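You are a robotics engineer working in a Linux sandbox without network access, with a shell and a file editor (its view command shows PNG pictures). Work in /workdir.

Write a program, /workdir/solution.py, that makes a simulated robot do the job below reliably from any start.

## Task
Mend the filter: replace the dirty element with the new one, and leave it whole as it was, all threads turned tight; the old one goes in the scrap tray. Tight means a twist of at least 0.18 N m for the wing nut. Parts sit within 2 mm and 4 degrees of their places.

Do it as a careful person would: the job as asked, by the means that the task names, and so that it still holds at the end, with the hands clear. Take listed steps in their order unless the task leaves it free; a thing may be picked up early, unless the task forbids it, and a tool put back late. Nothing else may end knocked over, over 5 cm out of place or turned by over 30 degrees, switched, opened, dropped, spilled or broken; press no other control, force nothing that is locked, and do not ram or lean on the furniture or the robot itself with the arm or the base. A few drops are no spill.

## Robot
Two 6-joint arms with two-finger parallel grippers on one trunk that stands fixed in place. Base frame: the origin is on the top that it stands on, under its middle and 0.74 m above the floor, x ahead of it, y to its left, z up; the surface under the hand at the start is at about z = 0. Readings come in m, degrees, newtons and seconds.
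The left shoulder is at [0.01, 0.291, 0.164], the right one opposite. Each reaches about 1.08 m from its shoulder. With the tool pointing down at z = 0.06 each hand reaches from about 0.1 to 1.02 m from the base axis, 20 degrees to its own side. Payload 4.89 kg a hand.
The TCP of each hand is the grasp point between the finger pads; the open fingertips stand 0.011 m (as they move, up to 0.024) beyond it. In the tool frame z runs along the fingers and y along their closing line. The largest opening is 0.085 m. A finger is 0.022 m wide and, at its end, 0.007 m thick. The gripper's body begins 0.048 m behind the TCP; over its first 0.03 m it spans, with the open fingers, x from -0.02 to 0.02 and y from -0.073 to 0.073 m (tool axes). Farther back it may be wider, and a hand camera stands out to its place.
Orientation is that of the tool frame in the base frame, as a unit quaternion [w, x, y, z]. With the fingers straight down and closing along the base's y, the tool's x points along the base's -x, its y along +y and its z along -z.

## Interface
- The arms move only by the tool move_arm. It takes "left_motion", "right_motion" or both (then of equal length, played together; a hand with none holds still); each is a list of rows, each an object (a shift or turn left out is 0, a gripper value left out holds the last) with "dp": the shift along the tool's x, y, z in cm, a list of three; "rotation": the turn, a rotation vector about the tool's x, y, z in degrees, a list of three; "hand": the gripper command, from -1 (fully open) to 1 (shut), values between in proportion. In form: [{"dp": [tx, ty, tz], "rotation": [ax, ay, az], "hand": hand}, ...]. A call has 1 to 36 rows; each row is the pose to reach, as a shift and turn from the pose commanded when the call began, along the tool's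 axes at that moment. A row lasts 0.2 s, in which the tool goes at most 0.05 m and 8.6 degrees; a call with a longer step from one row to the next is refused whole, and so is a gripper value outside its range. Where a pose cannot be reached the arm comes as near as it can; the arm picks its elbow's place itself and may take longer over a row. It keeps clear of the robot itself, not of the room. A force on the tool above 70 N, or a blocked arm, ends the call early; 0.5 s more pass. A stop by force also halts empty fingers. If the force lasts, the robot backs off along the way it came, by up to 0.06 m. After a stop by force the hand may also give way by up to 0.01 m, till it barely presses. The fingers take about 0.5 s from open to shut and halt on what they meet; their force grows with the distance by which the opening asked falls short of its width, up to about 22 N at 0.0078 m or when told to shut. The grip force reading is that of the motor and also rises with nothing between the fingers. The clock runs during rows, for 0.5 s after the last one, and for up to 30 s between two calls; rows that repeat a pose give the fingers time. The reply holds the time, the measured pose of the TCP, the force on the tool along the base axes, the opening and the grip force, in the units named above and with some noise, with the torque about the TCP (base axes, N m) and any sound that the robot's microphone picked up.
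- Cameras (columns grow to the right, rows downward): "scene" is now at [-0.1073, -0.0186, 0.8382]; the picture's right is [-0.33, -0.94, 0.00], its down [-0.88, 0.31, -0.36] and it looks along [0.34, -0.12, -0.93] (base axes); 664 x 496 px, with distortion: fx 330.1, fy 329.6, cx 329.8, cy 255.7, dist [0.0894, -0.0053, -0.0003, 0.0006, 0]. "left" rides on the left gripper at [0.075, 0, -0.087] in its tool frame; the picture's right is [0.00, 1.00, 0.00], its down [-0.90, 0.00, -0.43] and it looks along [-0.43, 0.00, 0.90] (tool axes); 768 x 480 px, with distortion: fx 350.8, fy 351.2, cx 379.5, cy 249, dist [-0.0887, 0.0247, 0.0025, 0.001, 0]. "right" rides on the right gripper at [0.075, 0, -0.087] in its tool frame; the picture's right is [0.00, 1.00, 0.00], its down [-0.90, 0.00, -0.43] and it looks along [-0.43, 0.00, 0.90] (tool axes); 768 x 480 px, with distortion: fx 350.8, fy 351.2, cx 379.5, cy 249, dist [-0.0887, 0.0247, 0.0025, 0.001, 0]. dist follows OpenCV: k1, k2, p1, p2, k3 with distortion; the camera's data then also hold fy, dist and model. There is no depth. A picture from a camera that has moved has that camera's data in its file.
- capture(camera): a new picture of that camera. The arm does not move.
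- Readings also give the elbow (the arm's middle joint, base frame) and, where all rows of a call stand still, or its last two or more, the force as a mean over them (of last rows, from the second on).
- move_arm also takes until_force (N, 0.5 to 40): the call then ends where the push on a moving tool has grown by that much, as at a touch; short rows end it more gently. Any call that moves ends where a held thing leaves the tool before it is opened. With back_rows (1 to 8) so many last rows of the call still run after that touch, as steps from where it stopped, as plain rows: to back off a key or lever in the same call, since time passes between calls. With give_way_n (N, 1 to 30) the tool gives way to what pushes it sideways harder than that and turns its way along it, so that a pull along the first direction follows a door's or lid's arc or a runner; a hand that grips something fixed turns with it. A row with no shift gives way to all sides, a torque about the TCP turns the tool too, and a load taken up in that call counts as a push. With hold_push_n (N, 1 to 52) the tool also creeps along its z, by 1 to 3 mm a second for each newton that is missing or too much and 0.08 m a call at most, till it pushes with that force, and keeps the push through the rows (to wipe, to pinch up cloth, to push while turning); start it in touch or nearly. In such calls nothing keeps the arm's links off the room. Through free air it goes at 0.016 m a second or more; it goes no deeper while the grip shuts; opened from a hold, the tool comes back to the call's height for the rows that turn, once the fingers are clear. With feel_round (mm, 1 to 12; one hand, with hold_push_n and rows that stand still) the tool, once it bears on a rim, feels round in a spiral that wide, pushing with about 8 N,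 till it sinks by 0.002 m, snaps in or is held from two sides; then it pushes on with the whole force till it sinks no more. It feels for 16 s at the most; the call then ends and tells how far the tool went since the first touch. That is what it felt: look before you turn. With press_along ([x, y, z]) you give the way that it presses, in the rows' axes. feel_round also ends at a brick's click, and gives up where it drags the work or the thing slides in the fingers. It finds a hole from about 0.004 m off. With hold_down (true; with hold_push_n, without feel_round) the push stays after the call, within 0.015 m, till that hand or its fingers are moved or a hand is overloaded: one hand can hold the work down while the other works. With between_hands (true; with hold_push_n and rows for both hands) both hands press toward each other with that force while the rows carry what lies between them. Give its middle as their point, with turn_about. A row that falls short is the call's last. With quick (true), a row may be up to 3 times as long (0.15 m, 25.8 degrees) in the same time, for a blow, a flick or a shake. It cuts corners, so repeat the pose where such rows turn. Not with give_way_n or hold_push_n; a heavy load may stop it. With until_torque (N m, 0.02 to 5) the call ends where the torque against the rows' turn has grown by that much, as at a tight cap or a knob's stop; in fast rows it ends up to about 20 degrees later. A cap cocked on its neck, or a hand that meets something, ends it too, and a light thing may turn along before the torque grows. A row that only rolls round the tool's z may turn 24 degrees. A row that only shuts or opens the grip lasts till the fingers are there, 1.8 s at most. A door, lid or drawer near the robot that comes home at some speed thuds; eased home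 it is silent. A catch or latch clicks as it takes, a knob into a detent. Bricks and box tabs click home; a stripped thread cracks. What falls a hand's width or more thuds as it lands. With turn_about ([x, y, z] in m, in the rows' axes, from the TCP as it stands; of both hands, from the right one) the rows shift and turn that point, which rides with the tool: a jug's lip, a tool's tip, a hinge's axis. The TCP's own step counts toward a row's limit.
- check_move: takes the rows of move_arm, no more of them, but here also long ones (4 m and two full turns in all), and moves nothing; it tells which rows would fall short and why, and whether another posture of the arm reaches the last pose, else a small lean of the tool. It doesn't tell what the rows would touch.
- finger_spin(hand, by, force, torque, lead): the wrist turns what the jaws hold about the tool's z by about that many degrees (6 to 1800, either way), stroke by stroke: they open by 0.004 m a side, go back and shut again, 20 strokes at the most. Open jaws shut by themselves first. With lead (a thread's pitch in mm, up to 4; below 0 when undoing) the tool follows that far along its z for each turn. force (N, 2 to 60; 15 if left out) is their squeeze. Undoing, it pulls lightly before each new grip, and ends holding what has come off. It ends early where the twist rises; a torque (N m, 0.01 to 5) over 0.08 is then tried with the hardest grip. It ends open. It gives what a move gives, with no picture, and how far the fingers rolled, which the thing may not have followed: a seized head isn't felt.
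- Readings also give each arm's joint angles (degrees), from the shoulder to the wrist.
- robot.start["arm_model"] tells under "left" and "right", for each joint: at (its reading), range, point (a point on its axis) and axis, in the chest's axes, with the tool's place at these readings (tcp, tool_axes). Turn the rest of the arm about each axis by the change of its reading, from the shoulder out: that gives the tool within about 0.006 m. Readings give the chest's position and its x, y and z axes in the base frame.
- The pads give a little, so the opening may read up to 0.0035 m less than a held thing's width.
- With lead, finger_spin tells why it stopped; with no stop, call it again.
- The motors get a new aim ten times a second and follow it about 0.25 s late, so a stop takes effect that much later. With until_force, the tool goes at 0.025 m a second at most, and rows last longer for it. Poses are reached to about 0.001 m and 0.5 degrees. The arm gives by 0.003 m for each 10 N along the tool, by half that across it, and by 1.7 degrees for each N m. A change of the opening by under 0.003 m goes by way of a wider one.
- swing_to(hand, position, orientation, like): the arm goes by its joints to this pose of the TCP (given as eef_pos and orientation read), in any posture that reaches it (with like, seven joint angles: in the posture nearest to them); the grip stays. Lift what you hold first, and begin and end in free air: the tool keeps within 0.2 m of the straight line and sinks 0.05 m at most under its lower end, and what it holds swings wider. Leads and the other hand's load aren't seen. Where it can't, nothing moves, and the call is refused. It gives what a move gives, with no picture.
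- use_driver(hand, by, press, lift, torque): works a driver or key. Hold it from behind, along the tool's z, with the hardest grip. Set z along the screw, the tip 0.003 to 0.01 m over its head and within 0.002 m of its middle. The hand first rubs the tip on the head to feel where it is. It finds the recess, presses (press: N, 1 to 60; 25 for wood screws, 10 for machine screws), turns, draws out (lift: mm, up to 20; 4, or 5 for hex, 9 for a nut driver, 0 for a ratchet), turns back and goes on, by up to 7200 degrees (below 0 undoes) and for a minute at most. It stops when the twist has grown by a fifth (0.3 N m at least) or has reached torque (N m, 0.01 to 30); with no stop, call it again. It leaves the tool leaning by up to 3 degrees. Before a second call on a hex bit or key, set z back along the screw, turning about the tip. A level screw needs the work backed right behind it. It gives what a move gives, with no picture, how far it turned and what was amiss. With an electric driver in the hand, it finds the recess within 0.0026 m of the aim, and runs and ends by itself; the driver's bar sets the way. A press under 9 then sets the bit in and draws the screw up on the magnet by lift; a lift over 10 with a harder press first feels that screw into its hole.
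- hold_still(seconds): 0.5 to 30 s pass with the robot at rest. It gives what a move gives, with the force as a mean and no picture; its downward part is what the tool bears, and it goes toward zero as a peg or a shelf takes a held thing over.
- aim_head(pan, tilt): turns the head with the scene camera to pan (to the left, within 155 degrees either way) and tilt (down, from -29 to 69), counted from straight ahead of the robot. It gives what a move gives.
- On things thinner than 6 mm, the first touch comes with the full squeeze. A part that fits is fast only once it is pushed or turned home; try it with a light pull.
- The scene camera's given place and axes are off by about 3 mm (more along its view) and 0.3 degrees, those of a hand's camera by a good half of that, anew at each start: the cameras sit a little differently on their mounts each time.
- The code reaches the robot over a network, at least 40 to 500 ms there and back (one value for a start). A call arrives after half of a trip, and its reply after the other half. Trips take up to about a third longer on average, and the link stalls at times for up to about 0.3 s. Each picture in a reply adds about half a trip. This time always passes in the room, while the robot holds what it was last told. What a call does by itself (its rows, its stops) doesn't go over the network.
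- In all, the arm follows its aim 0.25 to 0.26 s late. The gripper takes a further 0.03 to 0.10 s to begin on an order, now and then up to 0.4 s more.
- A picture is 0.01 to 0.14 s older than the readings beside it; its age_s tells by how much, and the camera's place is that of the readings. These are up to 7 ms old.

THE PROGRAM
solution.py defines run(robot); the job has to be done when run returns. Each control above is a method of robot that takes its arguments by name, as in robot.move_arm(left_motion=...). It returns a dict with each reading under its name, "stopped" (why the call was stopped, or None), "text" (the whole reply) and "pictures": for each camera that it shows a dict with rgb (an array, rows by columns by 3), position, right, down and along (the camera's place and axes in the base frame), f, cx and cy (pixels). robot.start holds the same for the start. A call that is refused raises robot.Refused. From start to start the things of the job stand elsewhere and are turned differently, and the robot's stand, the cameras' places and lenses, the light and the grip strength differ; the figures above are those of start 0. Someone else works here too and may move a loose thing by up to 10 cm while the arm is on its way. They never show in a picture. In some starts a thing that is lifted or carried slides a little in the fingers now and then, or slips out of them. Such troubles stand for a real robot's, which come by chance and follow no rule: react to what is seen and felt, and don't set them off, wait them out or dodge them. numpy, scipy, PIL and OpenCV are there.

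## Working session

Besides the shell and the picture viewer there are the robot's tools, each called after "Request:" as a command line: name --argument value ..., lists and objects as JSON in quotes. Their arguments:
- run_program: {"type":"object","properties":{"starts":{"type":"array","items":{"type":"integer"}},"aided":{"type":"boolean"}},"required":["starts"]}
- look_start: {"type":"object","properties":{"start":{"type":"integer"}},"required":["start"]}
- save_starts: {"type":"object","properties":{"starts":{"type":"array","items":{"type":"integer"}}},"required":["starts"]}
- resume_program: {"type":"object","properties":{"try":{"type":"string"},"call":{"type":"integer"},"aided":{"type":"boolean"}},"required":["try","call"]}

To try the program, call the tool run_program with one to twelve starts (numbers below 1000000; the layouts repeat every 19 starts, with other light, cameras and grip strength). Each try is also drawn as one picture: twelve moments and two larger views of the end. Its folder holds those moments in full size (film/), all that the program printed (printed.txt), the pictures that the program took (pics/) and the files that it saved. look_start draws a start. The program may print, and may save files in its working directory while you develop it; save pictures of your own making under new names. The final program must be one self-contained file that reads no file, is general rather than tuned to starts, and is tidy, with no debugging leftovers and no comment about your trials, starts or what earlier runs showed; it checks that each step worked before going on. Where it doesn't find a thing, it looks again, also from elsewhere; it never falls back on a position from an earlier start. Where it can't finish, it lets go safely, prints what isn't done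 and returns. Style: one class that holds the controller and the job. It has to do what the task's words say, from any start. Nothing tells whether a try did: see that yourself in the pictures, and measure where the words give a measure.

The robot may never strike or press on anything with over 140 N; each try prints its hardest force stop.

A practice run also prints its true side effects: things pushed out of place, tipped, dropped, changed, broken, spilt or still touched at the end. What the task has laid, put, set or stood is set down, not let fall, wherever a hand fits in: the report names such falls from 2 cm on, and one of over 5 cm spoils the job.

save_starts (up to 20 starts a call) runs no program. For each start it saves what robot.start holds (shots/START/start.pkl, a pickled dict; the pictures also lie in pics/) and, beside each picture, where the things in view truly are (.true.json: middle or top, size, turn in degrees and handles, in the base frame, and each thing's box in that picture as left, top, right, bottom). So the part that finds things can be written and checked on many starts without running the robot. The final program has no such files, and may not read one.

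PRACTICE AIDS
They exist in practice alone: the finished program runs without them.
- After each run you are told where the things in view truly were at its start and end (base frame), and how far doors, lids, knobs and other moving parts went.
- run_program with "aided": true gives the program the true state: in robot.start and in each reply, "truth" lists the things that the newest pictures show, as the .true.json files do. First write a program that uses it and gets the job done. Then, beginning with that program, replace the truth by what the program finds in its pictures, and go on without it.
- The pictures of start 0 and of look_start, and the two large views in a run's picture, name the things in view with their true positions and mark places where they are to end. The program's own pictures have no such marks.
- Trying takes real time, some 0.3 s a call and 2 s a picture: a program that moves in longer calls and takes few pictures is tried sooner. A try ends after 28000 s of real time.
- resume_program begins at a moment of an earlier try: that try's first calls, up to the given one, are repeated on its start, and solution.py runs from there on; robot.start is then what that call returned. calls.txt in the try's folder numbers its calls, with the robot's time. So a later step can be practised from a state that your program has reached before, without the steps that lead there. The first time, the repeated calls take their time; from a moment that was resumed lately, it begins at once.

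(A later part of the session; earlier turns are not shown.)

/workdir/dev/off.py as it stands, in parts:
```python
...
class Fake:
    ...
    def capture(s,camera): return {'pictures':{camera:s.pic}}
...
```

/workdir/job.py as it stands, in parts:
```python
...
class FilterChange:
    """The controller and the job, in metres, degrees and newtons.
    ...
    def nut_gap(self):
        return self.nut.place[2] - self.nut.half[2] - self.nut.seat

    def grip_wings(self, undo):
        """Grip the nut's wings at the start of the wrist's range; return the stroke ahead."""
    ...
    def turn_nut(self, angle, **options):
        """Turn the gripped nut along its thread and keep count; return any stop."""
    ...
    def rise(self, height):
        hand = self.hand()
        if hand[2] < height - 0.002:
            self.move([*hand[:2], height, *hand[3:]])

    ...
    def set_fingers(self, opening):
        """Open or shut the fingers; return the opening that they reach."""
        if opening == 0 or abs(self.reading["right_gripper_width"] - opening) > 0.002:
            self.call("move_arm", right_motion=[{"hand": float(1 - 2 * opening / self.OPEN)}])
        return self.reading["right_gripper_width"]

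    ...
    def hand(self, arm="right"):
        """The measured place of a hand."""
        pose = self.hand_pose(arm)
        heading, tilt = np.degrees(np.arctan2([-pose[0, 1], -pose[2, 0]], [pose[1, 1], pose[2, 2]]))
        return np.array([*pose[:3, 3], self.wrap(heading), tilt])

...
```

Request:
run_program --starts '[2000,2005,2003]' --aided true

```text
start 2000: the program ran to its end; ended at 770 s after 546 calls; force stops 0; side effects: none; picture: runs/039_start2000/film.png
truly, at the start (base frame, m): new element middle [0.324, 0.066, 0.023], turned 80.0 degrees; filter bowl middle [0.185, 0.1, 0.06], turned -90.0 degrees; wing nut middle [0.185, 0.1, 0.101], turned -90.0 degrees; scrap tray top [0.176, -0.089, 0.004], turned -95.0 degrees; leaflet middle [0.518, 0.017, 0.133], turned -78.0 degrees
truly, at the end (base frame, m): new element middle [0.185, 0.1, 0.059], turned 81.0 degrees; filter bowl middle [0.184, 0.1, 0.06], turned -90.0 degrees; wing nut middle [0.185, 0.1, 0.101], turned 49.0 degrees; dirty element middle [0.174, -0.09, 0.027], turned 135.0 degrees; scrap tray top [0.176, -0.089, 0.004], turned -95.0 degrees; scrap tray middle [0.176, -0.089, 0.013], turned -95.0 degrees; leaflet middle [0.518, 0.017, 0.133], turned -78.0 degrees
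The filter is mended.

start 2005: the program ran to its end; ended at 755 s after 557 calls; force stops 0; side effects: none; picture: runs/039_start2005/film.png
truly, at the start (base frame, m): new element middle [0.113, 0.194, 0.023], turned -175.0 degrees; filter bowl middle [0.235, 0.1, 0.06], turned -90.0 degrees; wing nut middle [0.235, 0.1, 0.101], turned -90.0 degrees; scrap tray top [0.203, -0.04, 0.004], turned -100.0 degrees; leaflet middle [0.411, 0.227, 0.133], turned -83.0 degrees; scrap tray middle [0.203, -0.04, 0.013], turned -100.0 degrees
truly, at the end (base frame, m): filter bowl middle [0.235, 0.101, 0.06], turned -90.0 degrees; wing nut middle [0.235, 0.1, 0.101], turned 63.0 degrees; dirty element middle [0.201, -0.039, 0.027], turned 135.0 degrees; scrap tray top [0.203, -0.04, 0.004], turned -100.0 degrees; leaflet middle [0.411, 0.227, 0.133], turned -83.0 degrees; scrap tray middle [0.203, -0.04, 0.013], turned -100.0 degrees
The filter is mended.

start 2003: the program ran to its end; ended at 815 s after 536 calls; force stops 0; side effects: none; picture: runs/039_start2003/film.png
truly, at the start (base frame, m): new element middle [0.208, 0.178, 0.023], turned 62.0 degrees; filter bowl middle [0.185, 0.0, 0.06], turned -90.0 degrees; wing nut middle [0.185, 0.0, 0.101], turned -90.0 degrees; scrap tray top [0.139, -0.153, 0.004], turned -101.0 degrees; leaflet middle [0.42, -0.086, 0.133], turned -83.0 degrees
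truly, at the end (base frame, m): filter bowl middle [0.186, 0.0, 0.06], turned -90.0 degrees; wing nut middle [0.185, 0.0, 0.101], turned -111.0 degrees; dirty element middle [0.133, -0.155, 0.027], turned 105.0 degrees; scrap tray top [0.139, -0.153, 0.004], turned -101.0 degrees; scrap tray middle [0.139, -0.153, 0.013], turned -101.0 degrees; leaflet middle [0.42, -0.086, 0.133], turned -83.0 degrees
The filter is mended.
```

```bash
cd /workdir && for s in 2000 2005 2003; do head -1 runs/039_start$s/log.txt; done; paste <(tail -n +2 runs/039_start2000/log.txt | sed 's/ *hand//; s/ Fz [^ ]*//; s/now //; s/held //; s/nut //' | awk '{printf "%-36s\n",$0}') <(tail -n +2 runs/039_start2005/log.txt | sed 's/ *hand//; s/ Fz [^ ]*//; s/now //; s/held //; s/nut //'| awk '{printf "%-36s\n",$0}') <(tail -n +2 runs/039_start2003/log.txt | sed 's/ *hand//; s/ Fz [^ ]*//; s/now //; s/held //; s/nut //') | tr -s ' '
```

```text
stop hand 106.4 106.0 now -0.04 [-0.05, -0.05, -0.05, -0.05] gap 0.0004 F 21.2
stop hand 120.2 120.0 now -0.08 [-0.04, -0.05, -0.04, -0.01] gap 0.0005 F 22.6
stop hand 125.0 -55.0 now -0.07 [-0.02, -0.02, -0.03, -0.05] gap 0.0005 F 20.6
grip 106.3 106.0 0.013 	grip 120.0 120.0 0.015 	grip 125.4 -55.0 -0.035
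 102.8 103 0.10 0.04 w 0.0039 	 116.0 116 0.14 0.06 w 0.004 	 121.4 -58 0.12 0.06 w 0.0041 
 98.5 99 0.16 0.08 w 0.0039 	 112.3 112 0.15 0.07 w 0.004 	 117.3 -62 0.18 0.07 w 0.0041 
 94.6 95 0.20 0.11 w 0.0039 	 108.2 108 0.21 0.08 w 0.004 	 113.5 -66 0.22 0.11 w 0.0041 
 90.6 91 0.26 0.11 w 0.0039 	 104.3 105 0.25 0.12 w 0.0038 	 109.4 -70 0.30 0.17 w 0.004 
grip 90.6 91.0 0.087 	grip 104.4 105.0 0.048 	grip 110.0 -70.0 -0.015
 86.6 87 0.28 0.17 w 0.004 	 100.1 101 0.34 0.18 w 0.0039 	 106.4 -73 0.33 0.15 w 0.0041 
 82.7 83 0.40 0.22 w 0.004 	 96.5 97 0.35 0.21 w 0.0037 	 102.6 -77 0.42 0.19 w 0.0041 
 78.9 80 0.40 0.36 w 0.0046 	 92.6 93 0.41 0.32 w 0.0042 	 98.8 -81 0.46 0.36 w 0.0043 
 75.5 77 0.45 0.45 w 0.0049 	 89.0 91 0.49 0.46 w 0.0049 	 94.9 -83 0.44 0.43 w 0.0048 
grip 76.9 77.0 -0.028 	grip 90.9 91.0 -0.065 	grip 96.2 -84.0 0.122
 74.0 75 0.46 0.39 w 0.0044 	 87.6 89 0.48 0.42 w 0.0044 	 92.9 -86 0.45 0.42 w 0.0042 
 70.0 73 0.47 0.46 w 0.0051 	 83.8 87 0.54 0.47 w 0.0047 	 88.9 -88 0.49 0.44 w 0.0051 
 66.1 71 0.52 0.51 w 0.0056 	 79.8 84 0.57 0.49 w 0.0055 	 85.1 -90 0.50 0.48 w 0.0057 
 62.4 68 0.55 0.54 w 0.0065 	 75.8 82 0.59 0.54 w 0.0063 	 80.8 -93 0.55 0.50 w 0.0069 
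grip 68.1 68.0 0.000 	grip 81.9 82.0 0.035 	grip 87.0 -93.0 0.150
 65.0 67 0.49 0.45 w 0.0045 	 79.0 81 0.43 0.46 w 0.0045 	 83.7 -94 0.46 0.45 w 0.0047 
 60.9 65 0.47 0.48 w 0.0057 	 74.9 79 0.56 0.50 w 0.0056 	 79.7 -96 0.51 0.49 w 0.0057 
 57.0 63 0.57 0.53 w 0.0066 	 70.9 77 0.60 0.55 w 0.0066 	 76.0 -98 0.56 0.51 w 0.0065 
 52.8 62 0.60 0.52 w 0.0074 	 67.2 75 0.56 0.56 w 0.0072 	 71.8 -99 0.55 0.53 w 0.0077 
grip 61.3 61.0 0.058 	grip 74.9 75.0 0.113 	grip 80.7 -99.0 0.010
 53.9 60 0.55 0.52 w 0.0064 	 67.8 74 0.52 0.55 w 0.0065 	 73.6 -101 0.52 0.49 w 0.0059 
 46.2 58 0.53 0.54 w 0.0087 	 59.6 72 0.64 0.57 w 0.0086 	 65.8 -102 0.63 0.54 w 0.009 
 37.9 57 0.63 0.56 w 0.0115 	 51.8 70 0.70 0.59 w 0.0119 	 57.6 -104 0.60 0.57 w 0.0109 
 30.1 55 0.74 0.64 w 0.0143 	 43.7 68 0.68 0.65 w 0.014 	 50.1 -106 0.74 0.60 w 0.0142 
grip 55.0 55.0 -0.115 	grip 68.2 68.0 0.078 	grip 74.2 -106.0 -0.010
 48.0 54 0.55 0.54 w 0.0059 	 61.1 67 0.56 0.57 w 0.0063 	 66.7 -107 0.52 0.50 w 0.0064 
 40.1 52 0.67 0.55 w 0.0088 	 53.1 66 0.64 0.59 w 0.0087 	 58.9 -108 0.58 0.53 w 0.0089 
 32.3 51 0.64 0.59 w 0.0116 	 45.0 64 0.68 0.61 w 0.0119 	 51.2 -110 0.67 0.56 w 0.0115 
 24.4 50 0.85 0.65 w 0.0146 	 37.1 63 0.83 0.66 w 0.0147 	 43.1 -111 0.79 0.61 w 0.0148 
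```

```bash
cd /workdir && cat > dev/t_tight.py <<'EOF'


def run(robot):
    j=FilterChange(robot); out=open("log.txt","w")
    def yaw():
        return [o for o in robot.capture(camera="right")["truth"] if o["name"]=="wing nut"][0]["yaw"]
    def log(*a): print(*a,file=out,flush=True)
    rt=j.read_twist
    def read():
        now=j.reading["right_ft_torque"][2]; t=rt()
        if j.nut_gap()<0.0012: log("%.1f n%d %.2f %.2f w%.4f"%(j.hand()[3],yaw(),now,t,j.reading["right_gripper_width"]))
        return t
    j.read_twist=read; j.run(); log("end",yaw())
    j.grip_wings(undo=False); read()
    for k in range(8):
        j.turn_nut(-4)
        if read()>0.5: break
    j.set_fingers(0.055); j.rise(0.2)
EOF
cat job.py dev/t_tight.py > solution.py
```

```text
(no output)
```

Request:
run_program --starts '[2000,2003,2011]' --aided true

```text
start 2000: the program ran to its end; ended at 653 s after 469 calls; force stops 0; side effects: none; picture: runs/040_start2000/film.png
truly, at the start (base frame, m): new element middle [0.324, 0.066, 0.023], turned 80.0 degrees; filter bowl middle [0.185, 0.1, 0.06], turned -90.0 degrees; wing nut middle [0.185, 0.1, 0.101], turned -90.0 degrees; scrap tray top [0.176, -0.089, 0.004], turned -95.0 degrees; leaflet middle [0.518, 0.017, 0.133], turned -78.0 degrees
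truly, at the end (base frame, m): new element middle [0.185, 0.1, 0.059], turned 80.0 degrees; filter bowl middle [0.184, 0.1, 0.06], turned -90.0 degrees; wing nut middle [0.185, 0.1, 0.101], turned -91.0 degrees; dirty element middle [0.173, -0.087, 0.027], turned 135.0 degrees; scrap tray top [0.176, -0.089, 0.004], turned -95.0 degrees; scrap tray middle [0.176, -0.089, 0.013], turned -95.0 degrees; leaflet middle [0.518, 0.017, 0.133], turned -78.0 degrees
The filter is mended.

start 2003: the program ran to its end; ended at 704 s after 475 calls; force stops 0; side effects: none; picture: runs/040_start2003/film.png
truly, at the start (base frame, m): new element middle [0.208, 0.178, 0.023], turned 62.0 degrees; filter bowl middle [0.185, 0.0, 0.06], turned -90.0 degrees; wing nut middle [0.185, 0.0, 0.101], turned -90.0 degrees; scrap tray top [0.139, -0.153, 0.004], turned -101.0 degrees; leaflet middle [0.42, -0.086, 0.133], turned -83.0 degrees
truly, at the end (base frame, m): filter bowl middle [0.185, -0.001, 0.06], turned -90.0 degrees; wing nut middle [0.185, 0.0, 0.101], turned -87.0 degrees; dirty element middle [0.131, -0.156, 0.027], turned 135.0 degrees; scrap tray top [0.139, -0.153, 0.004], turned -101.0 degrees; scrap tray middle [0.139, -0.153, 0.013], turned -101.0 degrees; leaflet middle [0.42, -0.086, 0.133], turned -83.0 degrees
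The filter is mended.

start 2011: the program ran to its end; ended at 652 s after 457 calls; force stops 0; side effects: none; picture: runs/040_start2011/film.png
truly, at the start (base frame, m): new element middle [0.104, 0.133, 0.023], turned -69.0 degrees; filter bowl middle [0.235, 0.05, 0.06], turned -90.0 degrees; wing nut middle [0.235, 0.05, 0.101], turned -90.0 degrees; scrap tray top [0.317, -0.126, 0.004], turned -66.0 degrees; leaflet middle [0.561, 0.061, 0.133], turned -89.0 degrees; scrap tray middle [0.317, -0.126, 0.013], turned -66.0 degrees
truly, at the end (base frame, m): filter bowl middle [0.236, 0.05, 0.06], turned -90.0 degrees; wing nut middle [0.235, 0.05, 0.101], turned -105.0 degrees; dirty element middle [0.313, -0.125, 0.027], turned 135.0 degrees; scrap tray top [0.317, -0.126, 0.004], turned -66.0 degrees; scrap tray middle [0.317, -0.126, 0.013], turned -66.0 degrees; leaflet middle [0.561, 0.061, 0.133], turned -89.0 degrees
The filter is mended.
```

```bash
cd /workdir && paste runs/040_start2000/log.txt runs/040_start2003/log.txt runs/040_start2011/log.txt | column -t -s$'\t' 2>/dev/null || paste runs/040_start20{00,03,11}/log.txt
```

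```text
129.6 n130 0.05 0.03 w0.0040	130.2 n130 -0.02 -0.01 w0.0041	129.6 n130 0.00 0.02 w0.0041
129.9 n-50 0.02 0.00 w0.0041	130.5 n-49 0.03 0.03 w0.0038	129.9 n-50 -0.02 0.01 w0.0041
124.6 n-56 -0.04 -0.04 w0.0041	123.5 n-57 -0.09 -0.05 w0.0038	108.0 n-72 -0.09 -0.04 w0.0041
116.8 n-63 0.17 0.08 w0.0041	115.7 n-64 0.19 0.09 w0.0038	100.1 n-80 0.11 0.07 w0.0041
108.8 n-71 0.25 0.13 w0.0042	107.8 n-72 0.29 0.18 w0.0039	92.3 n-88 0.24 0.16 w0.0038
102.0 n-78 0.33 0.21 w0.0039	101.8 n-78 0.42 0.29 w0.0042	86.4 n-93 0.36 0.19 w0.0041
98.9 n-81 0.44 0.25 w0.0039	100.4 n-79 0.47 0.27 w0.0044	82.2 n-97 0.49 0.28 w0.0040
97.3 n-82 0.44 0.30 w0.0043	98.8 n-81 0.39 0.33 w0.0044	end -97.0
end -82.0	end -81.0	82.7 n-97 0.02 -0.00 w0.0040
97.7 n-82 0.04 0.06 w0.0042	99.0 n-81 0.12 0.15 w0.0039	79.3 n-100 0.49 0.33 w0.0042
94.3 n-84 0.51 0.44 w0.0043	95.7 n-83 0.43 0.43 w0.0044	75.9 n-102 0.55 0.50 w0.0042
90.6 n-86 0.49 0.45 w0.0053	91.6 n-85 0.50 0.45 w0.0052	71.6 n-105 0.55 0.53 w0.0054
86.8 n-89 0.53 0.49 w0.0056	87.7 n-87 0.53 0.51 w0.0059	
82.8 n-91 0.62 0.53 w0.0062		
```

```bash
cd /workdir && ls && cat dev/build.sh && sed -n 1,330p job.py
```

```text
__pycache__
dev
job.py
pics
runs
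shots
solution.py
start0
tmp
#!/bin/bash
# dev/build.sh            -> final file
# dev/build.sh wrap [inj] -> with logging (and a fault injection file)
cd /workdir
if [ -z "$1" ]; then cp job.py solution.py; else cat job.py dev/wrap.py $2 > solution.py; fi
python3 -m py_compile solution.py && wc -l solution.py
"""Replace the element of the oil filter.

The right arm takes off the wing nut and the bowl and sets them aside, puts the old
element in the scrap tray, stacks the new element, the bowl and the nut on the stud
and tightens the nut. The left arm keeps out of the way.
"""
from contextlib import suppress
from operator import itemgetter
from types import SimpleNamespace

import cv2
import numpy as np
from scipy.optimize import minimize
from scipy.spatial.transform import Rotation

FIRST = itemgetter(0)


class FilterChange:
    """The controller and the job, in metres, degrees and newtons.

    A place is (x, y, z, heading, tilt): the middle of a thing, the way it is turned
    about the vertical, and how far its top tilts that way. The hand's place is that of
    its grasp point; at heading and tilt 0 it points down and closes along y, with its
    camera toward -x.
    """

    X, Y, Z, HEADING, TILT = range(5)
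    UP = np.array([0.0, 0.0, 1.0, 0.0, 0.0])

    OPEN = 0.085            # widest opening of the fingers
    LOOK = 0.145            # height of the hand for a close look
    CRUISE = 0.168          # height at which a held part clears the stud
    HIGH = 0.40             # height at which the hands clear everything
    ROOM = 0.016            # clearance beyond which more is no better
    TRIES = 12              # grips that one step of the job may take

    STUD_TIP = 0.102
    THREAD_START = 0.098    # height of the nut's foot where its thread takes
    PITCH = 0.00125
    WING_GRIP = 0.026       # grasp point over the nut's middle, for turning it
    TIGHT = 0.27            # N m, half as much again as the task asks for

    def __init__(self, robot):
        self.robot = robot
        self.faults = (RuntimeError, LookupError, ValueError, robot.Refused)
        self.reading = robot.start
        self.camera_shift = np.zeros(3)
        self.table = None
        self.held = None
        self.hold = np.eye(4)
        self.held_width = 0.0
        self.doubted = np.zeros(2)
        self.missed = []

        wing = np.array([(x, y, z) for x in (-0.002, 0.002) for y, z in (
            (0.007, -0.008), (0.006, 0.001), (0.0135, 0.010), (0.017, 0.0115),
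            (0.0205, 0.009), (0.021, 0.004), (0.016, -0.004))])
        hub = self.lathe((0.009, -0.011), (0.009, -0.008), (0.007, 0.001))
        cup = self.lathe((0.029, -0.03), (0.029, 0.021), (0.027, 0.0255),
                         (0.022, 0.028), (0.011, 0.03))
        drum = self.lathe((0.0225, -0.0225), (0.0225, 0.0225))
        self.nut = self.part("wing nut", [hub, wing, wing * (1, -1, 1)], 0.018, 0.090, 0.011)
        self.bowl = self.part("bowl", [cup], 0.058, 0.030, 0.016)
        self.old = self.part("old element", [drum], 0.045, 0.036, 0.0135)
        self.new = self.part("new element", [drum], 0.045, 0.036, 0.0135)
        self.nut.rests = [(0.007, 117), (0.0115, 180)]
        self.bowl.rests.append((0.03, 180))
        self.parts = [self.nut, self.bowl, self.old, self.new]

        self.tray = self.thing(
            "scrap tray", [self.block((-0.061, 0.061), (-0.051, 0.051), (-0.0125, 0.0125))],
            [self.solid((0.007, 0.059, 0.017), x=x) for x in (-0.062, 0.062)]
            + [self.solid((0.069, 0.007, 0.017), y=y) for y in (-0.052, 0.052)])
        self.leaflet = self.thing(
            "leaflet", [self.block((0,), (-0.21, 0.21), (-0.15, 0.15))
                        @ self.frame(tilt=28)[:3, :3].T],
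            [self.solid((0.042, 0.217, 0.155), x=0.027, z=-0.014, tilt=28),
             self.solid((0.06, 0.21, 0.065), x=0.06, z=-0.07)])
        self.base = self.thing(
            "filter base", [self.block((-0.035, 0.035), (-0.06, 0.06), (-0.003, 0.003)),
                            self.lathe((0.036, 0.003), (0.034, 0.027)),
                            self.lathe((0.005, 0.027), (0.005, self.STUD_TIP))]
            + [self.block((0.035, 0.055), (y - 0.003, y + 0.003), (0.009, 0.015))
               for y in (-0.016, 0.016)],
            [self.solid((0.039, 0.064, 0.005)), self.solid((0.039, 0.04, 0.03)),
             self.solid((0.015, 0.026, 0.022), x=0.045),
             self.solid((0.008, 0.008, 0.05), 0.008, z=0.05)]
            + [self.solid((0.008, 0.008, 0.011), 0.008, x=x, y=y)
               for x in (-0.024, 0.024) for y in (-0.049, 0.049)])
        self.mast = self.thing(
            "mast", [self.block((-0.04, 0.078), (-0.027, 0.027), (0.09, 0.11)),
                     self.lathe((0.06, 0.0), (0.06, 0.03), (0.04, 0.09)),
                     self.lathe((0.022, 0.1), (0.022, 0.2))]
            + [self.lathe((0.09, 0.0), (0.09, 0.1)) + (0.06, y, 0) for y in (-0.42, 0.42)],
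            [self.solid((0.078, 0.027, 0.055), z=0.055), self.solid((0.06, 0.06, 0.03), 0.06),
             self.solid((0.022, 0.022, 0.8), 0.022)]
            + [self.solid((0.09, 0.09, 0.25), 0.09, x=0.06, y=y) for y in (-0.42, 0.42)])
        self.mast.place = np.zeros(5)
        self.wall = self.thing("wall", [self.block((0,), (0,), (0,))],
                               [self.solid((0.5, 2, 2), x=0.5)])
        self.things = self.parts + [self.tray, self.leaflet, self.base, self.mast, self.wall]

    # ------------------------------------------------------------------ the job

    def run(self):
        """Do the steps in order; where one fails, let go safely and say what is left."""
        steps = [("find the filter", self.prepare),
                 ("take the wing nut off", lambda: self.bring(self.nut, self.set_aside)),
                 ("take the bowl off", lambda: self.bring(self.bowl, self.set_aside)),
                 ("scrap the old element", lambda: self.bring(self.old, self.scrap)),
                 ("fit the new element", lambda: self.bring(self.new, self.fit_on)),
                 ("fit the bowl", lambda: self.bring(self.bowl, self.fit_on)),
                 ("tighten the wing nut", lambda: self.bring(self.nut, self.screw_on)),
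                 ("check the result", self.inspect)]
        try:
            while steps:
                steps[0][1]()
                steps.pop(0)
            print("The filter is mended.")
        except self.faults as error:
            print(f"Stopped: {error}. Not done: {', '.join(name for name, _ in steps)}.")
        self.withdraw()

    def prepare(self):
        """Clear the view, survey the table and measure the filter."""
        for arm in ("left", "right"):
            self.move([*self.hand(arm)[:2], self.HIGH, 0, 0], arm=arm)
        for x, y, heading in ((0.40, 0.80, 40), (0.0, 0.98, 95), (-0.38, 0.75, 150)):
            self.move([x, y, self.HIGH, heading, 0], arm="left")
        self.set_fingers(self.OPEN)
        survey = self.look_from_head(0)
        self.bowl.floor = self.bowl.seat
        for thing in (self.leaflet, self.tray, self.new, self.bowl):
            thing.place = next(self.leads(thing, survey), None)
        if not self.locate(self.bowl):
            raise RuntimeError("the filter is not in sight")
        self.measure_filter()
        self.bowl.floor = 0.0
        for thing in self.parts + [self.tray, self.base]:
            if thing.place is not None:
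                survey.wood |= ~self.uncovered(survey, thing.shape, self.frame(*thing.place))
        self.table = survey
        far_edge = max(x for x in np.arange(0.3, 1, 0.01) for y in (-0.4, 0.45)
                       if self.is_table((x, y)))
        self.wall.place = np.array([far_edge - 0.02, 0, 0, 0, 0])

    def measure_filter(self):
        """Find the stud, and the hand camera's own offset, from two opposite views."""
        views, places = [], []
        for heading in (90, -90):
            self.travel([*self.bowl.place[:2], self.LOOK, heading, 0])
            views.append(self.look())
            blob = self.blob_at(self.bowl, views[-1], self.bowl.place)
            quality, place = self.fit(self.bowl, [blob], self.bowl.place, [self.X, self.Y])
            if quality < 0.8:
                raise RuntimeError("the bowl could not be measured")
            places.append(place)
        stud = np.mean(places, axis=0)[:2]
        self.camera_shift = views[0].pose[:3, :3].T @ (places[1] - places[0])[:3] / 2
        view = self.look()
        _, self.base.place = self.best_heading(self.base, [*stud, 0.003], view, ~view.wood)
        for part in (self.bowl, self.old, self.nut):
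            part.place = self.on_stud(part)

    def bring(self, part, deliver):
        """Fetch a part and deliver it, starting over whenever a check fails."""
        for _ in range(self.TRIES):
            if self.fetch(part) and deliver(part):
                return
        raise RuntimeError(f"the {part.name} could not be put in its place")

    def scrap(self, part):
        """Set the held part down in the middle of the tray and see that it stays there."""
        for _ in range(self.TRIES):
            if not self.locate(self.tray):
                raise RuntimeError("the scrap tray is not in sight")
            if not self.holding():
                return False
            goal = self.choose([self.put_down_place(self.tray.place, heading, 0)
                                for heading in self.headings()], self.held_width + 0.02)
            self.travel(goal + 0.035 * self.UP)
            if not self.holding():
                return False
            if self.stays(self.tray):
                return self.put_down(goal) and self.is_scrapped()
        return False

    def is_scrapped(self):
        if not (self.locate(self.tray) and self.locate(self.old)):
            return False
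        inside = self.apply(np.linalg.inv(self.frame(*self.tray.place)), self.old.place[:3])
        return bool(np.all(np.abs(inside) < self.tray.half + (-0.012, -0.012, 0.012)))

    def fit_on(self, part):
        """Lower the held part over the stud to its seat, and see that it sits there."""
        if not self.lower_over_stud(part, part.seat):
            return False
        self.release(self.on_stud(part))
        return self.is_seated(part)

    def on_stud(self, part, gap=0.0):
        """A part's place on the stud, with its foot so far over its seat."""
        return np.array([*self.base.place[:2], part.seat + gap + part.half[2], 0, 0])

    def is_seated(self, part):
        """Whether a picture shows a part on its seat; one that is not there is astray."""
        seat = self.on_stud(part)
        blob = self.blob_at(part, self.look_at(seat), seat)
        quality, place = self.fit(part, [blob], seat, [self.Z])
        part.astray = quality < 0.75 or not -0.012 < place[2] - seat[2] < 0.008
        if not part.astray:
            part.place = seat
        return not part.astray

    def lower_over_stud(self, part, foot):
        """Bring the held part's foot down the stud to that height, feeling for the hole."""
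        goal = self.choose([self.put_down_place(self.base.place, heading, 0, foot)
                            for heading in ([130] if part is self.nut else self.headings())],
                           self.held_width + 0.02)
        self.travel(goal + (self.STUD_TIP + 0.012 - foot) * self.UP)
        self.settle(goal + (self.STUD_TIP + 0.010 - foot) * self.UP)
        for feel in range(4):
            if not self.holding():
                return False
            self.move([*self.hand()[:2], goal[2] - 0.008, *goal[3:]], step=0.003, until_force=4)
            if not self.holding():
                return False
            if self.hand()[2] < goal[2] + 0.005 and (feel or part is not self.nut):
                return True
            self.call("move_arm", right_motion=[{}] * 2, hold_push_n=8, feel_round=4 + 2 * feel)
        if self.is_fast(15):
            self.release(self.on_stud(part))
            part.astray = True
        else:
            self.set_aside(part)
        return False

    def inspect(self):
        if not self.is_scrapped():
            self.bring(self.old, self.scrap)
        if not self.is_seated(self.bowl):
            raise RuntimeError("the bowl is not on its seat")

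    def withdraw(self):
        """Put down whatever is held and lift the hand clear."""
        try:
            if self.held:
                self.set_aside(self.held)
            self.set_fingers(self.OPEN)
            self.move(self.hand() + 0.1 * self.UP, step=0.005, until_force=10)
        except self.faults as error:
            print(f"The hand could not withdraw: {error}.")

    # ----------------------------------------------------------------- the thread

    def sees_nut_on_bowl(self):
        """Whether the nut shows against the bowl, on the stud or beside it; note its place."""
        nut = self.nut
        places = [self.on_stud(nut, self.THREAD_START - nut.seat if nut.astray else self.nut_gap())]
        if nut.astray:
            places += [self.on_stud(nut) + (way * np.cos(angle), way * np.sin(angle), 0, 0, 0)
                       for way in (0.014, 0.021) for angle in np.radians(range(0, 360, 24))]
        view = self.look_at(places[0], self.headings(), beyond=0.065)
        bowl = self.paint(view, self.bowl.shape, self.frame(*self.bowl.place))
        grey = np.where(bowl, view.blue < 0.4, 0.3)
        cover, place = max((self.best_heading(nut, one, view, grey) for one in places), key=FIRST)
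        nut.astray = cover < 0.4
        if not nut.astray:
            nut.place = place
        return not nut.astray

    def unscrew(self):
        """Turn the nut off in strokes; return whether it ends loose in the fingers."""
        for _ in range(24):
            stroke = self.grip_wings(undo=True)
            if not stroke:
                break
            if self.nut_gap() > 0.006:      # on its last turn it can catch; turning in frees it
                self.turn_nut(-30)
                stroke += 30
            self.turn_nut(stroke)
            if not self.is_fast():
                self.take_hold(self.nut, self.hand() + (0, 0, -self.WING_GRIP, 90, 0))
                return True
        return False

    def screw_on(self, nut):
        """Start the held nut on its thread and turn it down until it is tight."""
        if not self.lower_over_stud(nut, self.THREAD_START):
            return False
        self.twist(-180, hold_push_n=4)
        if not self.holding():
            return False
        if not self.is_fast():
            self.set_aside(nut)
            return False
        self.held = None
        nut.place = self.on_stud(nut, self.THREAD_START - nut.seat - self.PITCH / 2)
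        nut.place[self.HEADING] = self.hand()[self.HEADING] + 90
        tight = self.tighten()
        self.release(nut.place)
        return tight and self.nut_gap() < 0.002

    def tighten(self):
        """Run the nut down and draw it tight in small turns; return whether it got tight."""
        for _ in range(24):
            stroke = self.grip_wings(undo=False)
            if not stroke:
                break
            slack = self.read_twist()
            pace = 20 if self.nut_gap() > 0.002 else 8
            if not self.turn_nut(stroke, pace=pace, until_torque=0.1):
                continue
            while self.hand()[self.HEADING] > -85:
                missing = self.TIGHT - (self.read_twist() - slack)
                if missing <= 0:
                    return True
                if self.turn_nut(-np.clip(missing / 0.02, 1.5, 8)):
                    return False
        return False

    def nut_gap(self):
        return self.nut.place[2] - self.nut.half[2] - self.nut.seat

    def grip_wings(self, undo):
        """Grip the nut's wings at the start of the wrist's range; return the stroke ahead."""
        wings = self.nut.place[self.HEADING] + 90
        start = (wings + 60) % 180 - 60 if undo else 150 - (150 - wings) % 180
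        goal = np.array([*self.nut.place[:2], self.nut.place[2] + self.WING_GRIP, start, 0])
```

```bash
cd /workdir && sed -n 330,720p job.py
```

```text
        goal = np.array([*self.nut.place[:2], self.nut.place[2] + self.WING_GRIP, start, 0])
        self.set_fingers(0.055)
        if np.linalg.norm(self.hand()[:3] - goal[:3]) > 0.008:
            self.travel(goal + 0.015 * self.UP)
            self.move(goal, step=0.003, until_force=5)
        if abs(start - self.hand()[self.HEADING]) > 1:
            self.twist(start - self.hand()[self.HEADING])
        for _ in range(4):
            self.settle(goal)
            width = self.set_fingers(0)
            if 0.002 < width < 0.007:
                return (130 if undo else -50) - start
            self.set_fingers(0.055)
            goal += (0.001 if width > 0.002 else -0.0015) * self.UP
        return 0

    def turn_nut(self, angle, **options):
        """Turn the gripped nut along its thread and keep count; return any stop."""
        before = self.hand()
        stop = self.twist(angle, angle * self.PITCH / 360, **options)
        turned = (self.hand() - before)[self.HEADING]
        if 170 < abs(turned) < 190:     # half a turn swings the hand to the stud's far side
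            axis = (before + self.hand())[:2] / 2
            self.nut.place[:2] = self.base.place[:2] = (self.base.place[:2] + axis) / 2
        self.nut.place[self.HEADING] = self.hand()[self.HEADING] + 90
        self.nut.place[2] = np.clip(self.nut.place[2] + turned * self.PITCH / 360,
                                    self.nut.seat + self.nut.half[2],
                                    self.THREAD_START + self.nut.half[2])
        return stop

    def is_fast(self, force=3):
        """Pull with so much force: a part that is loose comes up with the hand."""
        stop = self.move(self.hand() + 0.007 * self.UP, step=0.001, until_force=force)
        return bool(stop) and "left the tool" not in stop

    def read_twist(self):
        """The torque with which the nut resists tightening, as a mean of several readings."""
        readings = []
        for _ in range(5):
            self.call("hold_still", seconds=0.5)
            readings.append(self.reading["right_ft_torque"][2])
        return np.mean(readings)

    # ------------------------------------------------------ picking and placing

    def fetch(self, part):
        """Grip a part upright from above; one that has fallen over is set right instead."""
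        if self.held:
            self.set_aside(self.held)
        if part is self.nut and (part.astray or self.is_on_stud(part)):
            if self.sees_nut_on_bowl() and np.allclose(part.place[:2], self.base.place[:2]):
                return self.unscrew()
        elif part.astray:
            self.is_seated(part)
        if (part.astray or not self.is_on_stud(part)) and not self.locate(part):
            if part is self.nut and self.feel_for_nut():
                return False
            raise RuntimeError(f"the {part.name} was not found within reach")
        across = self.wrap(part.place[self.HEADING] + np.array([90, 270]))
        grips = [np.array([*part.place[:2], part.place[2] + part.grip + 0.004, heading, 0])
                 for heading in (across if part is self.nut else self.headings())]
        if not part.place[self.TILT]:
            play, lifts = (0.04, (0, 0.012)) if part is self.old else (0.03, (0,))
            for lift in lifts:
                with suppress(LookupError):
                    return self.pick(part, grips + lift * self.UP, part.width - 0.004, play)
        self.set_right(part)
        return False

    def feel_for_nut(self):
        """Grip along each end of the base plate, where the nut does not show, and clear it."""
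        for end in (0.049, -0.049):
            point = self.apply(self.frame(*self.base.place), (0, end, 0.014))
            self.nut.place, self.doubted = np.array([*point, self.base.place[3] + 90, 0]), point[:2]
            grips = [self.pinch(point, self.base.place[3] + turn, lean, 0, 0.004)
                     for lean in (0, -10, 10) for turn in (90, 270)]
            with suppress(LookupError):
                if self.pick(self.nut, grips, 0.003, self.OPEN):
                    self.set_aside(self.nut)
                    self.nut.astray = True
                    return True
        return False

    def set_right(self, part):
        """Stand a toppled part up or, where there is no room for that, lay it in the open."""
        facing = part.place[self.HEADING]
        part.astray = True
        for grips, least, tilt in self.low_grips(part):
            with suppress(LookupError):
                self.pick(part, grips, least, 0.016)
                break
        else:
            raise RuntimeError(f"there is no room to grip the {part.name}")
        if self.held:
            heading, lean = self.hand()[3:]
            upright = np.clip(lean - tilt * np.cos(np.radians(heading - facing)), -30, 60)
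            self.set_aside(part, heading + 180 - facing, upright, room=0.15)
            part.astray = True

    def low_grips(self, part):
        """Yield groups of grips, best first, with their least width and the tilt to undo."""
        facing, tilt = part.place[3:]
        upper_end = -1 if part is self.bowl and tilt > 135 else 1
        point = self.apply(self.frame(*part.place), (0, 0, 0.6 * upper_end * part.grip))
        width = 2 * part.half[1]
        for ways in ([(180, -30), (0, 60)], [(180, -15), (0, 45)], [(180, 0), (0, 30), (0, 0)]):
            yield ([self.pinch(point, facing + turn, lean, width, 0.017) for turn, lean in ways],
                   width - 0.006, tilt)
        for offsets in ([(0, 0, 0)], [(0.007, 0, 0), (-0.007, 0, 0), (0, 0, 0.006)]):
            yield ([self.pinch(self.apply(self.frame(*part.place[:3], facing + turn), offset),
                               facing + turn, lean, width, 0.004) for offset in offsets
                    for lean in (0, -20, 20) for turn in range(90, 450, 30)], 0.15 * part.width, 0)

    def pinch(self, point, heading, lean, width, depth):
        """The hand's place that has a point so deep between the pads, table permitting."""
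        height, slope = point[2] - 0.001, abs(np.sin(np.radians(lean)))
        inset = min(0.011, height / max(2 * slope, 0.01))
        depth = min(depth, (height - inset * slope) / np.cos(np.radians(lean)))
        on_pad = (np.sign(lean) * (0.011 - inset), 0, self.fingertip(width) + depth)
        return np.array([*(point - self.apply(self.frame(0, 0, 0, heading, lean), on_pad)),
                         self.wrap(heading), lean])

    def pick(self, part, grips, least, play):
        """Go down on a part by touch, watching that it stays, and grip it at least so wide.

        The fingers open by the given play beyond the part's outline.
        """
        grips = [grip for grip in grips if not any(
            np.allclose(grip, miss, atol=(0.003, 0.003, 0.003, 8, 5)) for miss in self.missed)]
        goal = self.choose(grips, [np.linspace(least, self.opening_for(part, grip, play), 5)
                                   for grip in grips], part)
        opening = self.opening_for(part, goal, play)
        watch = not self.is_on_stud(part) and np.abs(part.place[:2] - self.doubted).max() > 0.003
        self.set_fingers(opening)
        top = self.outline(part)[:, 2].max()
        above = goal + max(0, top + 0.008 - self.lowest(goal, 0)) * self.UP
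        self.travel(above)
        if not watch or self.stays(part):
            self.settle(above)
            blocked = self.move(goal, step=0.004, until_force=5)
            if not blocked and (not watch or self.stays(part)):
                self.settle(goal)
                if least < self.set_fingers(0) < opening - 0.008:
                    self.take_hold(part, part.place)
                    if not self.is_fast(25):
                        return True
                    self.held = None
                self.set_fingers(opening)
                blocked = True
            if blocked:
                part.astray = True
                self.missed.append(goal)
        self.move(above)
        return False

    def opening_for(self, part, grip, play):
        across = self.apply(np.linalg.inv(self.frame(*grip)), self.outline(part))[:, 1]
        return min(2 * np.abs(across).max() + play, self.OPEN)

    def take_hold(self, part, place):
        self.held, self.held_width = part, self.reading["right_gripper_width"]
        self.hold = np.linalg.inv(self.frame(*self.hand())) @ self.frame(*place)
        self.hold[1, 3] = 0
        part.astray = False

    def holding(self):
        """Whether the part is still in the fingers; one that is gone is marked astray."""
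        if self.held and self.reading["right_finger_force"] < 5:
            self.call("hold_still", seconds=1.5)
        thinnest = 0.002 if self.held is self.nut else 0.015
        if self.held and self.reading["right_gripper_width"] < thinnest:
            self.held.place[:2] = self.hand()[:2]
            self.held.place[2] = self.held.half[2]
            self.held.astray, self.held = True, None
        return self.held is not None

    def set_aside(self, part, heading=None, tilt=0, room=0.08):
        """Set the held part down on a patch of the table with so much room around it."""
        tried = []
        for _ in range(3):
            self.rise(self.CRUISE)
            if not self.holding():
                return False
            spots = self.free_spots(tried, room)
            goal = self.choose([self.put_down_place(spot, turn, tilt) for turn in
                                self.headings(heading) for spot in spots], self.held_width + 0.02)
            self.travel(goal + 0.065 * self.UP)
            if self.holding() and self.put_down(goal):
                return True
            tried.append(goal[:2])
        return False

    def free_spots(self, tried, enough):
        """Spots of bare table, best first: roomy ones near the filter."""
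        spots = np.array([(x, y, 0.015) for x in np.arange(0.14, 0.42, 0.03)
                          for y in np.arange(-0.3, 0.31, 0.03)
                          if self.is_table((x, y)) and self.arm_room((x, y, 0.03, 45, 0)) > 0.02])
        room = self.distances(spots)
        for spot in tried:
            room = np.minimum(room, np.linalg.norm(spots[:, :2] - spot, axis=1) - 0.06)
        way = np.linalg.norm(spots[:, :2] - self.base.place[:2], axis=1)
        return spots[np.argsort(0.1 * way - np.minimum(room, enough))[:40]]

    def put_down_place(self, spot, heading, tilt, floor=0.0):
        """The hand's place that has the held part over a spot with its foot at that height."""
        pose = self.frame(0, 0, 0, heading, tilt) @ self.hold
        foot = min(self.apply(pose, np.vstack(self.held.shape))[:, 2].min(),
                   self.lowest((0, 0, 0, heading, tilt), self.held_width))
        return np.array([*(spot[:2] - pose[:2, 3]), floor - foot, heading, tilt])

    def put_down(self, goal):
        """Lower the held part until it bears, and let go if that is on the table or tray."""
        self.move(goal + 0.015 * self.UP, step=0.005, until_force=4)
        if self.hand()[2] < goal[2] + 0.018 and self.holding():
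            self.move(goal - 0.01 * self.UP, step=0.002, until_force=3)
        if not self.holding() or self.hand()[2] > goal[2] + 0.018:
            return False
        middle = (self.frame(*self.hand()) @ self.hold)[:2, 3]
        self.release(np.array([*middle, self.held.half[2], self.hand()[self.HEADING] + 90, 0]))
        return True

    def release(self, place):
        if self.held:
            self.held.place, self.held = place, None
        self.set_fingers(min(self.reading["right_gripper_width"] + 0.02, self.OPEN))
        self.rise(self.LOOK)

    def is_table(self, place):
        """Whether the survey showed table top at a place, or only things of the job."""
        if self.table is None:
            return bool(-0.05 < place[0] < 0.75 and -0.55 < place[1] < 0.65)
        u, v = self.project(self.table, [[*place[:2], 0.0]])[0].astype(int).clip(0)
        return np.count_nonzero(self.table.wood[v - 4:v + 5, u - 4:u + 5]) > 50

    def is_on_stud(self, part):
        return (part.place is not None and part.place[2] > part.seat
                and np.linalg.norm(part.place[:2] - self.base.place[:2]) < 0.025)

    # ------------------------------------------------------------------- seeing

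    def locate(self, thing):
        """Find a thing's place from close above, searching for it if need be."""
        for guess in self.search(thing):
            for heading in (0, 150):
                with suppress(LookupError):
                    quality, place = self.examine(thing, guess, heading)
                    if quality > 0.6:
                        thing.place = place
                        return True
        return False

    def examine(self, thing, guess, heading):
        """Follow a guess until the thing is right under the hand; return (quality, place)."""
        for _ in range(3):
            view = self.look_at(guess, self.headings(heading))
            quality, place = max(self.sightings(thing, view), default=(0, guess),
                                 key=lambda one: one[0] - 2 * np.hypot(*(one[1] - guess)[:2]))
            if np.linalg.norm(place[:2] - guess[:2]) < 0.02:
                unsure = thing.astray or quality < (0.75 if thing is self.nut else 0.85)
                if quality and unsure and thing in (self.nut, self.bowl, self.new):
                    return self.study(thing, view, place)
                return quality, place
            guess = place
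        return 0, guess

    def search(self, thing):
        """Yield places worth a close look: the last known one, then any seen from afar."""
        if thing.place is not None:
            yield thing.place.copy()
        for x, y in ((0.26, 0.05), (0.26, -0.2), (0.26, 0.3), (0.1, 0.22), (0.45, 0.0)):
            self.travel(self.choose([np.array([x, y, 0.33, heading, 0])
                                     for heading in (0, 45, 90)], self.OPEN))
            yield from self.leads(thing, self.look())
        for pan in (0, -25, 25):
            yield from self.leads(thing, self.look_from_head(pan))

    def leads(self, thing, view):
        return iter([place for _, place in self.sightings(thing, view)[:3]])

    def sightings(self, thing, view):
        """List (quality, place) for the blobs that could be the thing, best first."""
        found = []
        for blob in self.blobs(thing, view):
            place = np.array([*self.ground(view, blob.middle, thing.floor + thing.half[2]), 0, 0])
            if not self.is_table(place) or abs(place[1]) > 0.55:
                continue
            size = self.paint(view, thing.shape, self.frame(*place)).sum()
            if 0.15 * size < blob.score.clip(0).sum() and blob.area < 4 * size:
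                found.append(self.fit_upright(thing, [blob], place))
        return sorted((one for one in found if one[0] > 0.25), key=FIRST, reverse=True)

    def fit_upright(self, thing, blobs, place):
        place = np.array([*place[:2], thing.floor + thing.half[2], 0, 0])
        if thing in (self.bowl, self.old, self.new):
            return self.fit(thing, blobs, place, [self.X, self.Y])
        return self.best_fit(thing, blobs, [place + (0, 0, 0, turn, 0) for turn in (-60, 0, 60)])

    def best_fit(self, thing, blobs, starts, free=(X, Y, HEADING)):
        return max((self.fit(thing, blobs, start, free) for start in starts), key=FIRST)

    def study(self, part, view, place):
        """Tell from two sides whether a part stands, lies or hangs askew, and where."""
        other = self.look_at(place, self.headings(self.hand()[self.HEADING] + 180)[:-6])
        blobs = [blob for one in (view, other) if (blob := self.blob_at(part, one, place))]
        rests = [[*place[:2], height, heading, tilt]
                 for height, tilt in part.rests for heading in range(0, 360, 45)]
        quality, place = max(self.fit_upright(part, blobs, place),
                             self.best_fit(part, blobs, rests), key=FIRST)
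        if part is not self.nut and self.base.place is not None:
            starts = [np.array([*place[:3], heading, tilt])
                      for heading in range(0, 360, 90) for tilt in (20, 70)]
            if np.linalg.norm(place[:2] - self.base.place[:2]) < 0.06:
                starts += [self.on_stud(part, 0.01) + (0, 0, 0, heading, 10)
                           for heading in range(0, 360, 90)]
            free = self.best_fit(part, blobs, starts, range(5))
            if free[0] > quality + 0.05:
                quality, place = free
        axis = self.frame(*place)[:3, 2]
        if part is self.new and axis[2] < 0:
            axis = -axis
        tilt = np.degrees(np.arccos(np.clip(axis[2], -1, 1)))
        if tilt < 8:
            place[self.TILT] = 0
        elif tilt < 179:
            place[3:] = np.degrees(np.arctan2(axis[1], axis[0])), tilt
        if part is self.bowl and abs(tilt - 90) < 20:       # only a side view tells its ends apart
            side = self.look_at(place, self.headings((place[self.HEADING] + 120) % 180 - 30))
            return self.best_fit(part, [self.blob_at(part, side, place)],
                                 [place, place + (0, 0, 0, 180, 180 - 2 * tilt)])
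        return quality, place

    def stays(self, thing):
        """Whether a new picture still shows the thing where it is believed to be."""
        blob = self.blob_at(thing, self.look(), thing.place)
        quality, place = self.fit(thing, [blob], thing.place, [self.X, self.Y])
        within = 0.012 if thing in (self.tray, self.old) else 0.005
        if quality > 0.3 and np.linalg.norm(place[:2] - thing.place[:2]) < within:
            return True
        self.doubted = thing.place[:2].copy()
        return False

    def best_heading(self, thing, place, view, score):
        """Turn a place until the thing covers the highest mean score; return both."""
        places = [np.array([*place[:3], heading, 0]) for heading in range(0, 360, 3)]
        return max(((score[self.paint(view, thing.shape, self.frame(*place)) > 0].mean(), place)
                    for place in places), key=FIRST)

    def look_at(self, place, headings=None, beyond=0.0):
        """Take a picture with the hand over a place, or so far beyond it."""
        if not self.held:
            self.set_fingers(self.OPEN)
        height = self.CRUISE if self.held else self.LOOK
        self.travel(self.choose([self.shifted([*place[:2], height, heading, 0], (beyond, 0, 0))
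                                 for heading in headings or self.headings(0)], self.OPEN))
        return self.look()

    def look_from_head(self, pan):
        self.travel([0.52, -0.32, self.HIGH, 0, 0])
        self.call("aim_head", pan=pan, tilt=66)
        return self.look("scene")

    def look(self, camera="right"):
        """Take a picture and express its colours relative to those of the table top."""
        picture = self.robot.capture(camera=camera)["pictures"][camera]
        focal = np.array([picture["f"], picture["fy"]])
        centre = np.array([picture["cx"], picture["cy"]])
        lens = np.array([[focal[0], 0, centre[0]], [0, focal[1], centre[1]], [0, 0, 1]])
        rgb, known = (cv2.undistort(image, lens, np.array(picture["dist"], float)) for image in
                      (picture["rgb"], np.full(picture["rgb"].shape[:2], 255, np.uint8)))
        r, g, b = cv2.split(np.log(cv2.GaussianBlur(rgb.astype(np.float32), (0, 0), 0.8) + 4))
        wood = (abs(r - b - 0.55) < 0.3) & (abs(r + b - 2 * g + 0.1) < 0.25) & (g > np.log(50))
        if not wood.any():
            raise RuntimeError("the table is not in sight")
        red, blue, light = (one - np.median(one[wood]) for one in (r - g, b - g, g))
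        pose = np.eye(4)
        pose[:3] = np.array([picture[key] for key in ("right", "down", "along", "position")]).T
        if camera == "right":
            pose[:3, 3] += pose[:3, :3] @ self.camera_shift
        view = SimpleNamespace(red=red, blue=blue, light=light, known=known == 255, pose=pose,
                               wood=(abs(red) < 0.1) & (abs(blue) < 0.1), focal=focal,
                               centre=centre, to_camera=np.linalg.inv(pose))
        hand = self.frame(*self.hand())
        view.known &= self.uncovered(view, self.fingers(self.reading["right_gripper_width"]), hand)
        if self.held:
            view.known &= self.uncovered(view, self.held.shape, hand @ self.hold)
        return view

    def colour(self, thing, view):
        """How much each pixel looks like the thing, from -1 to 1."""
        red, blue, light = view.red, view.blue, view.light
        if thing is self.bowl:
```

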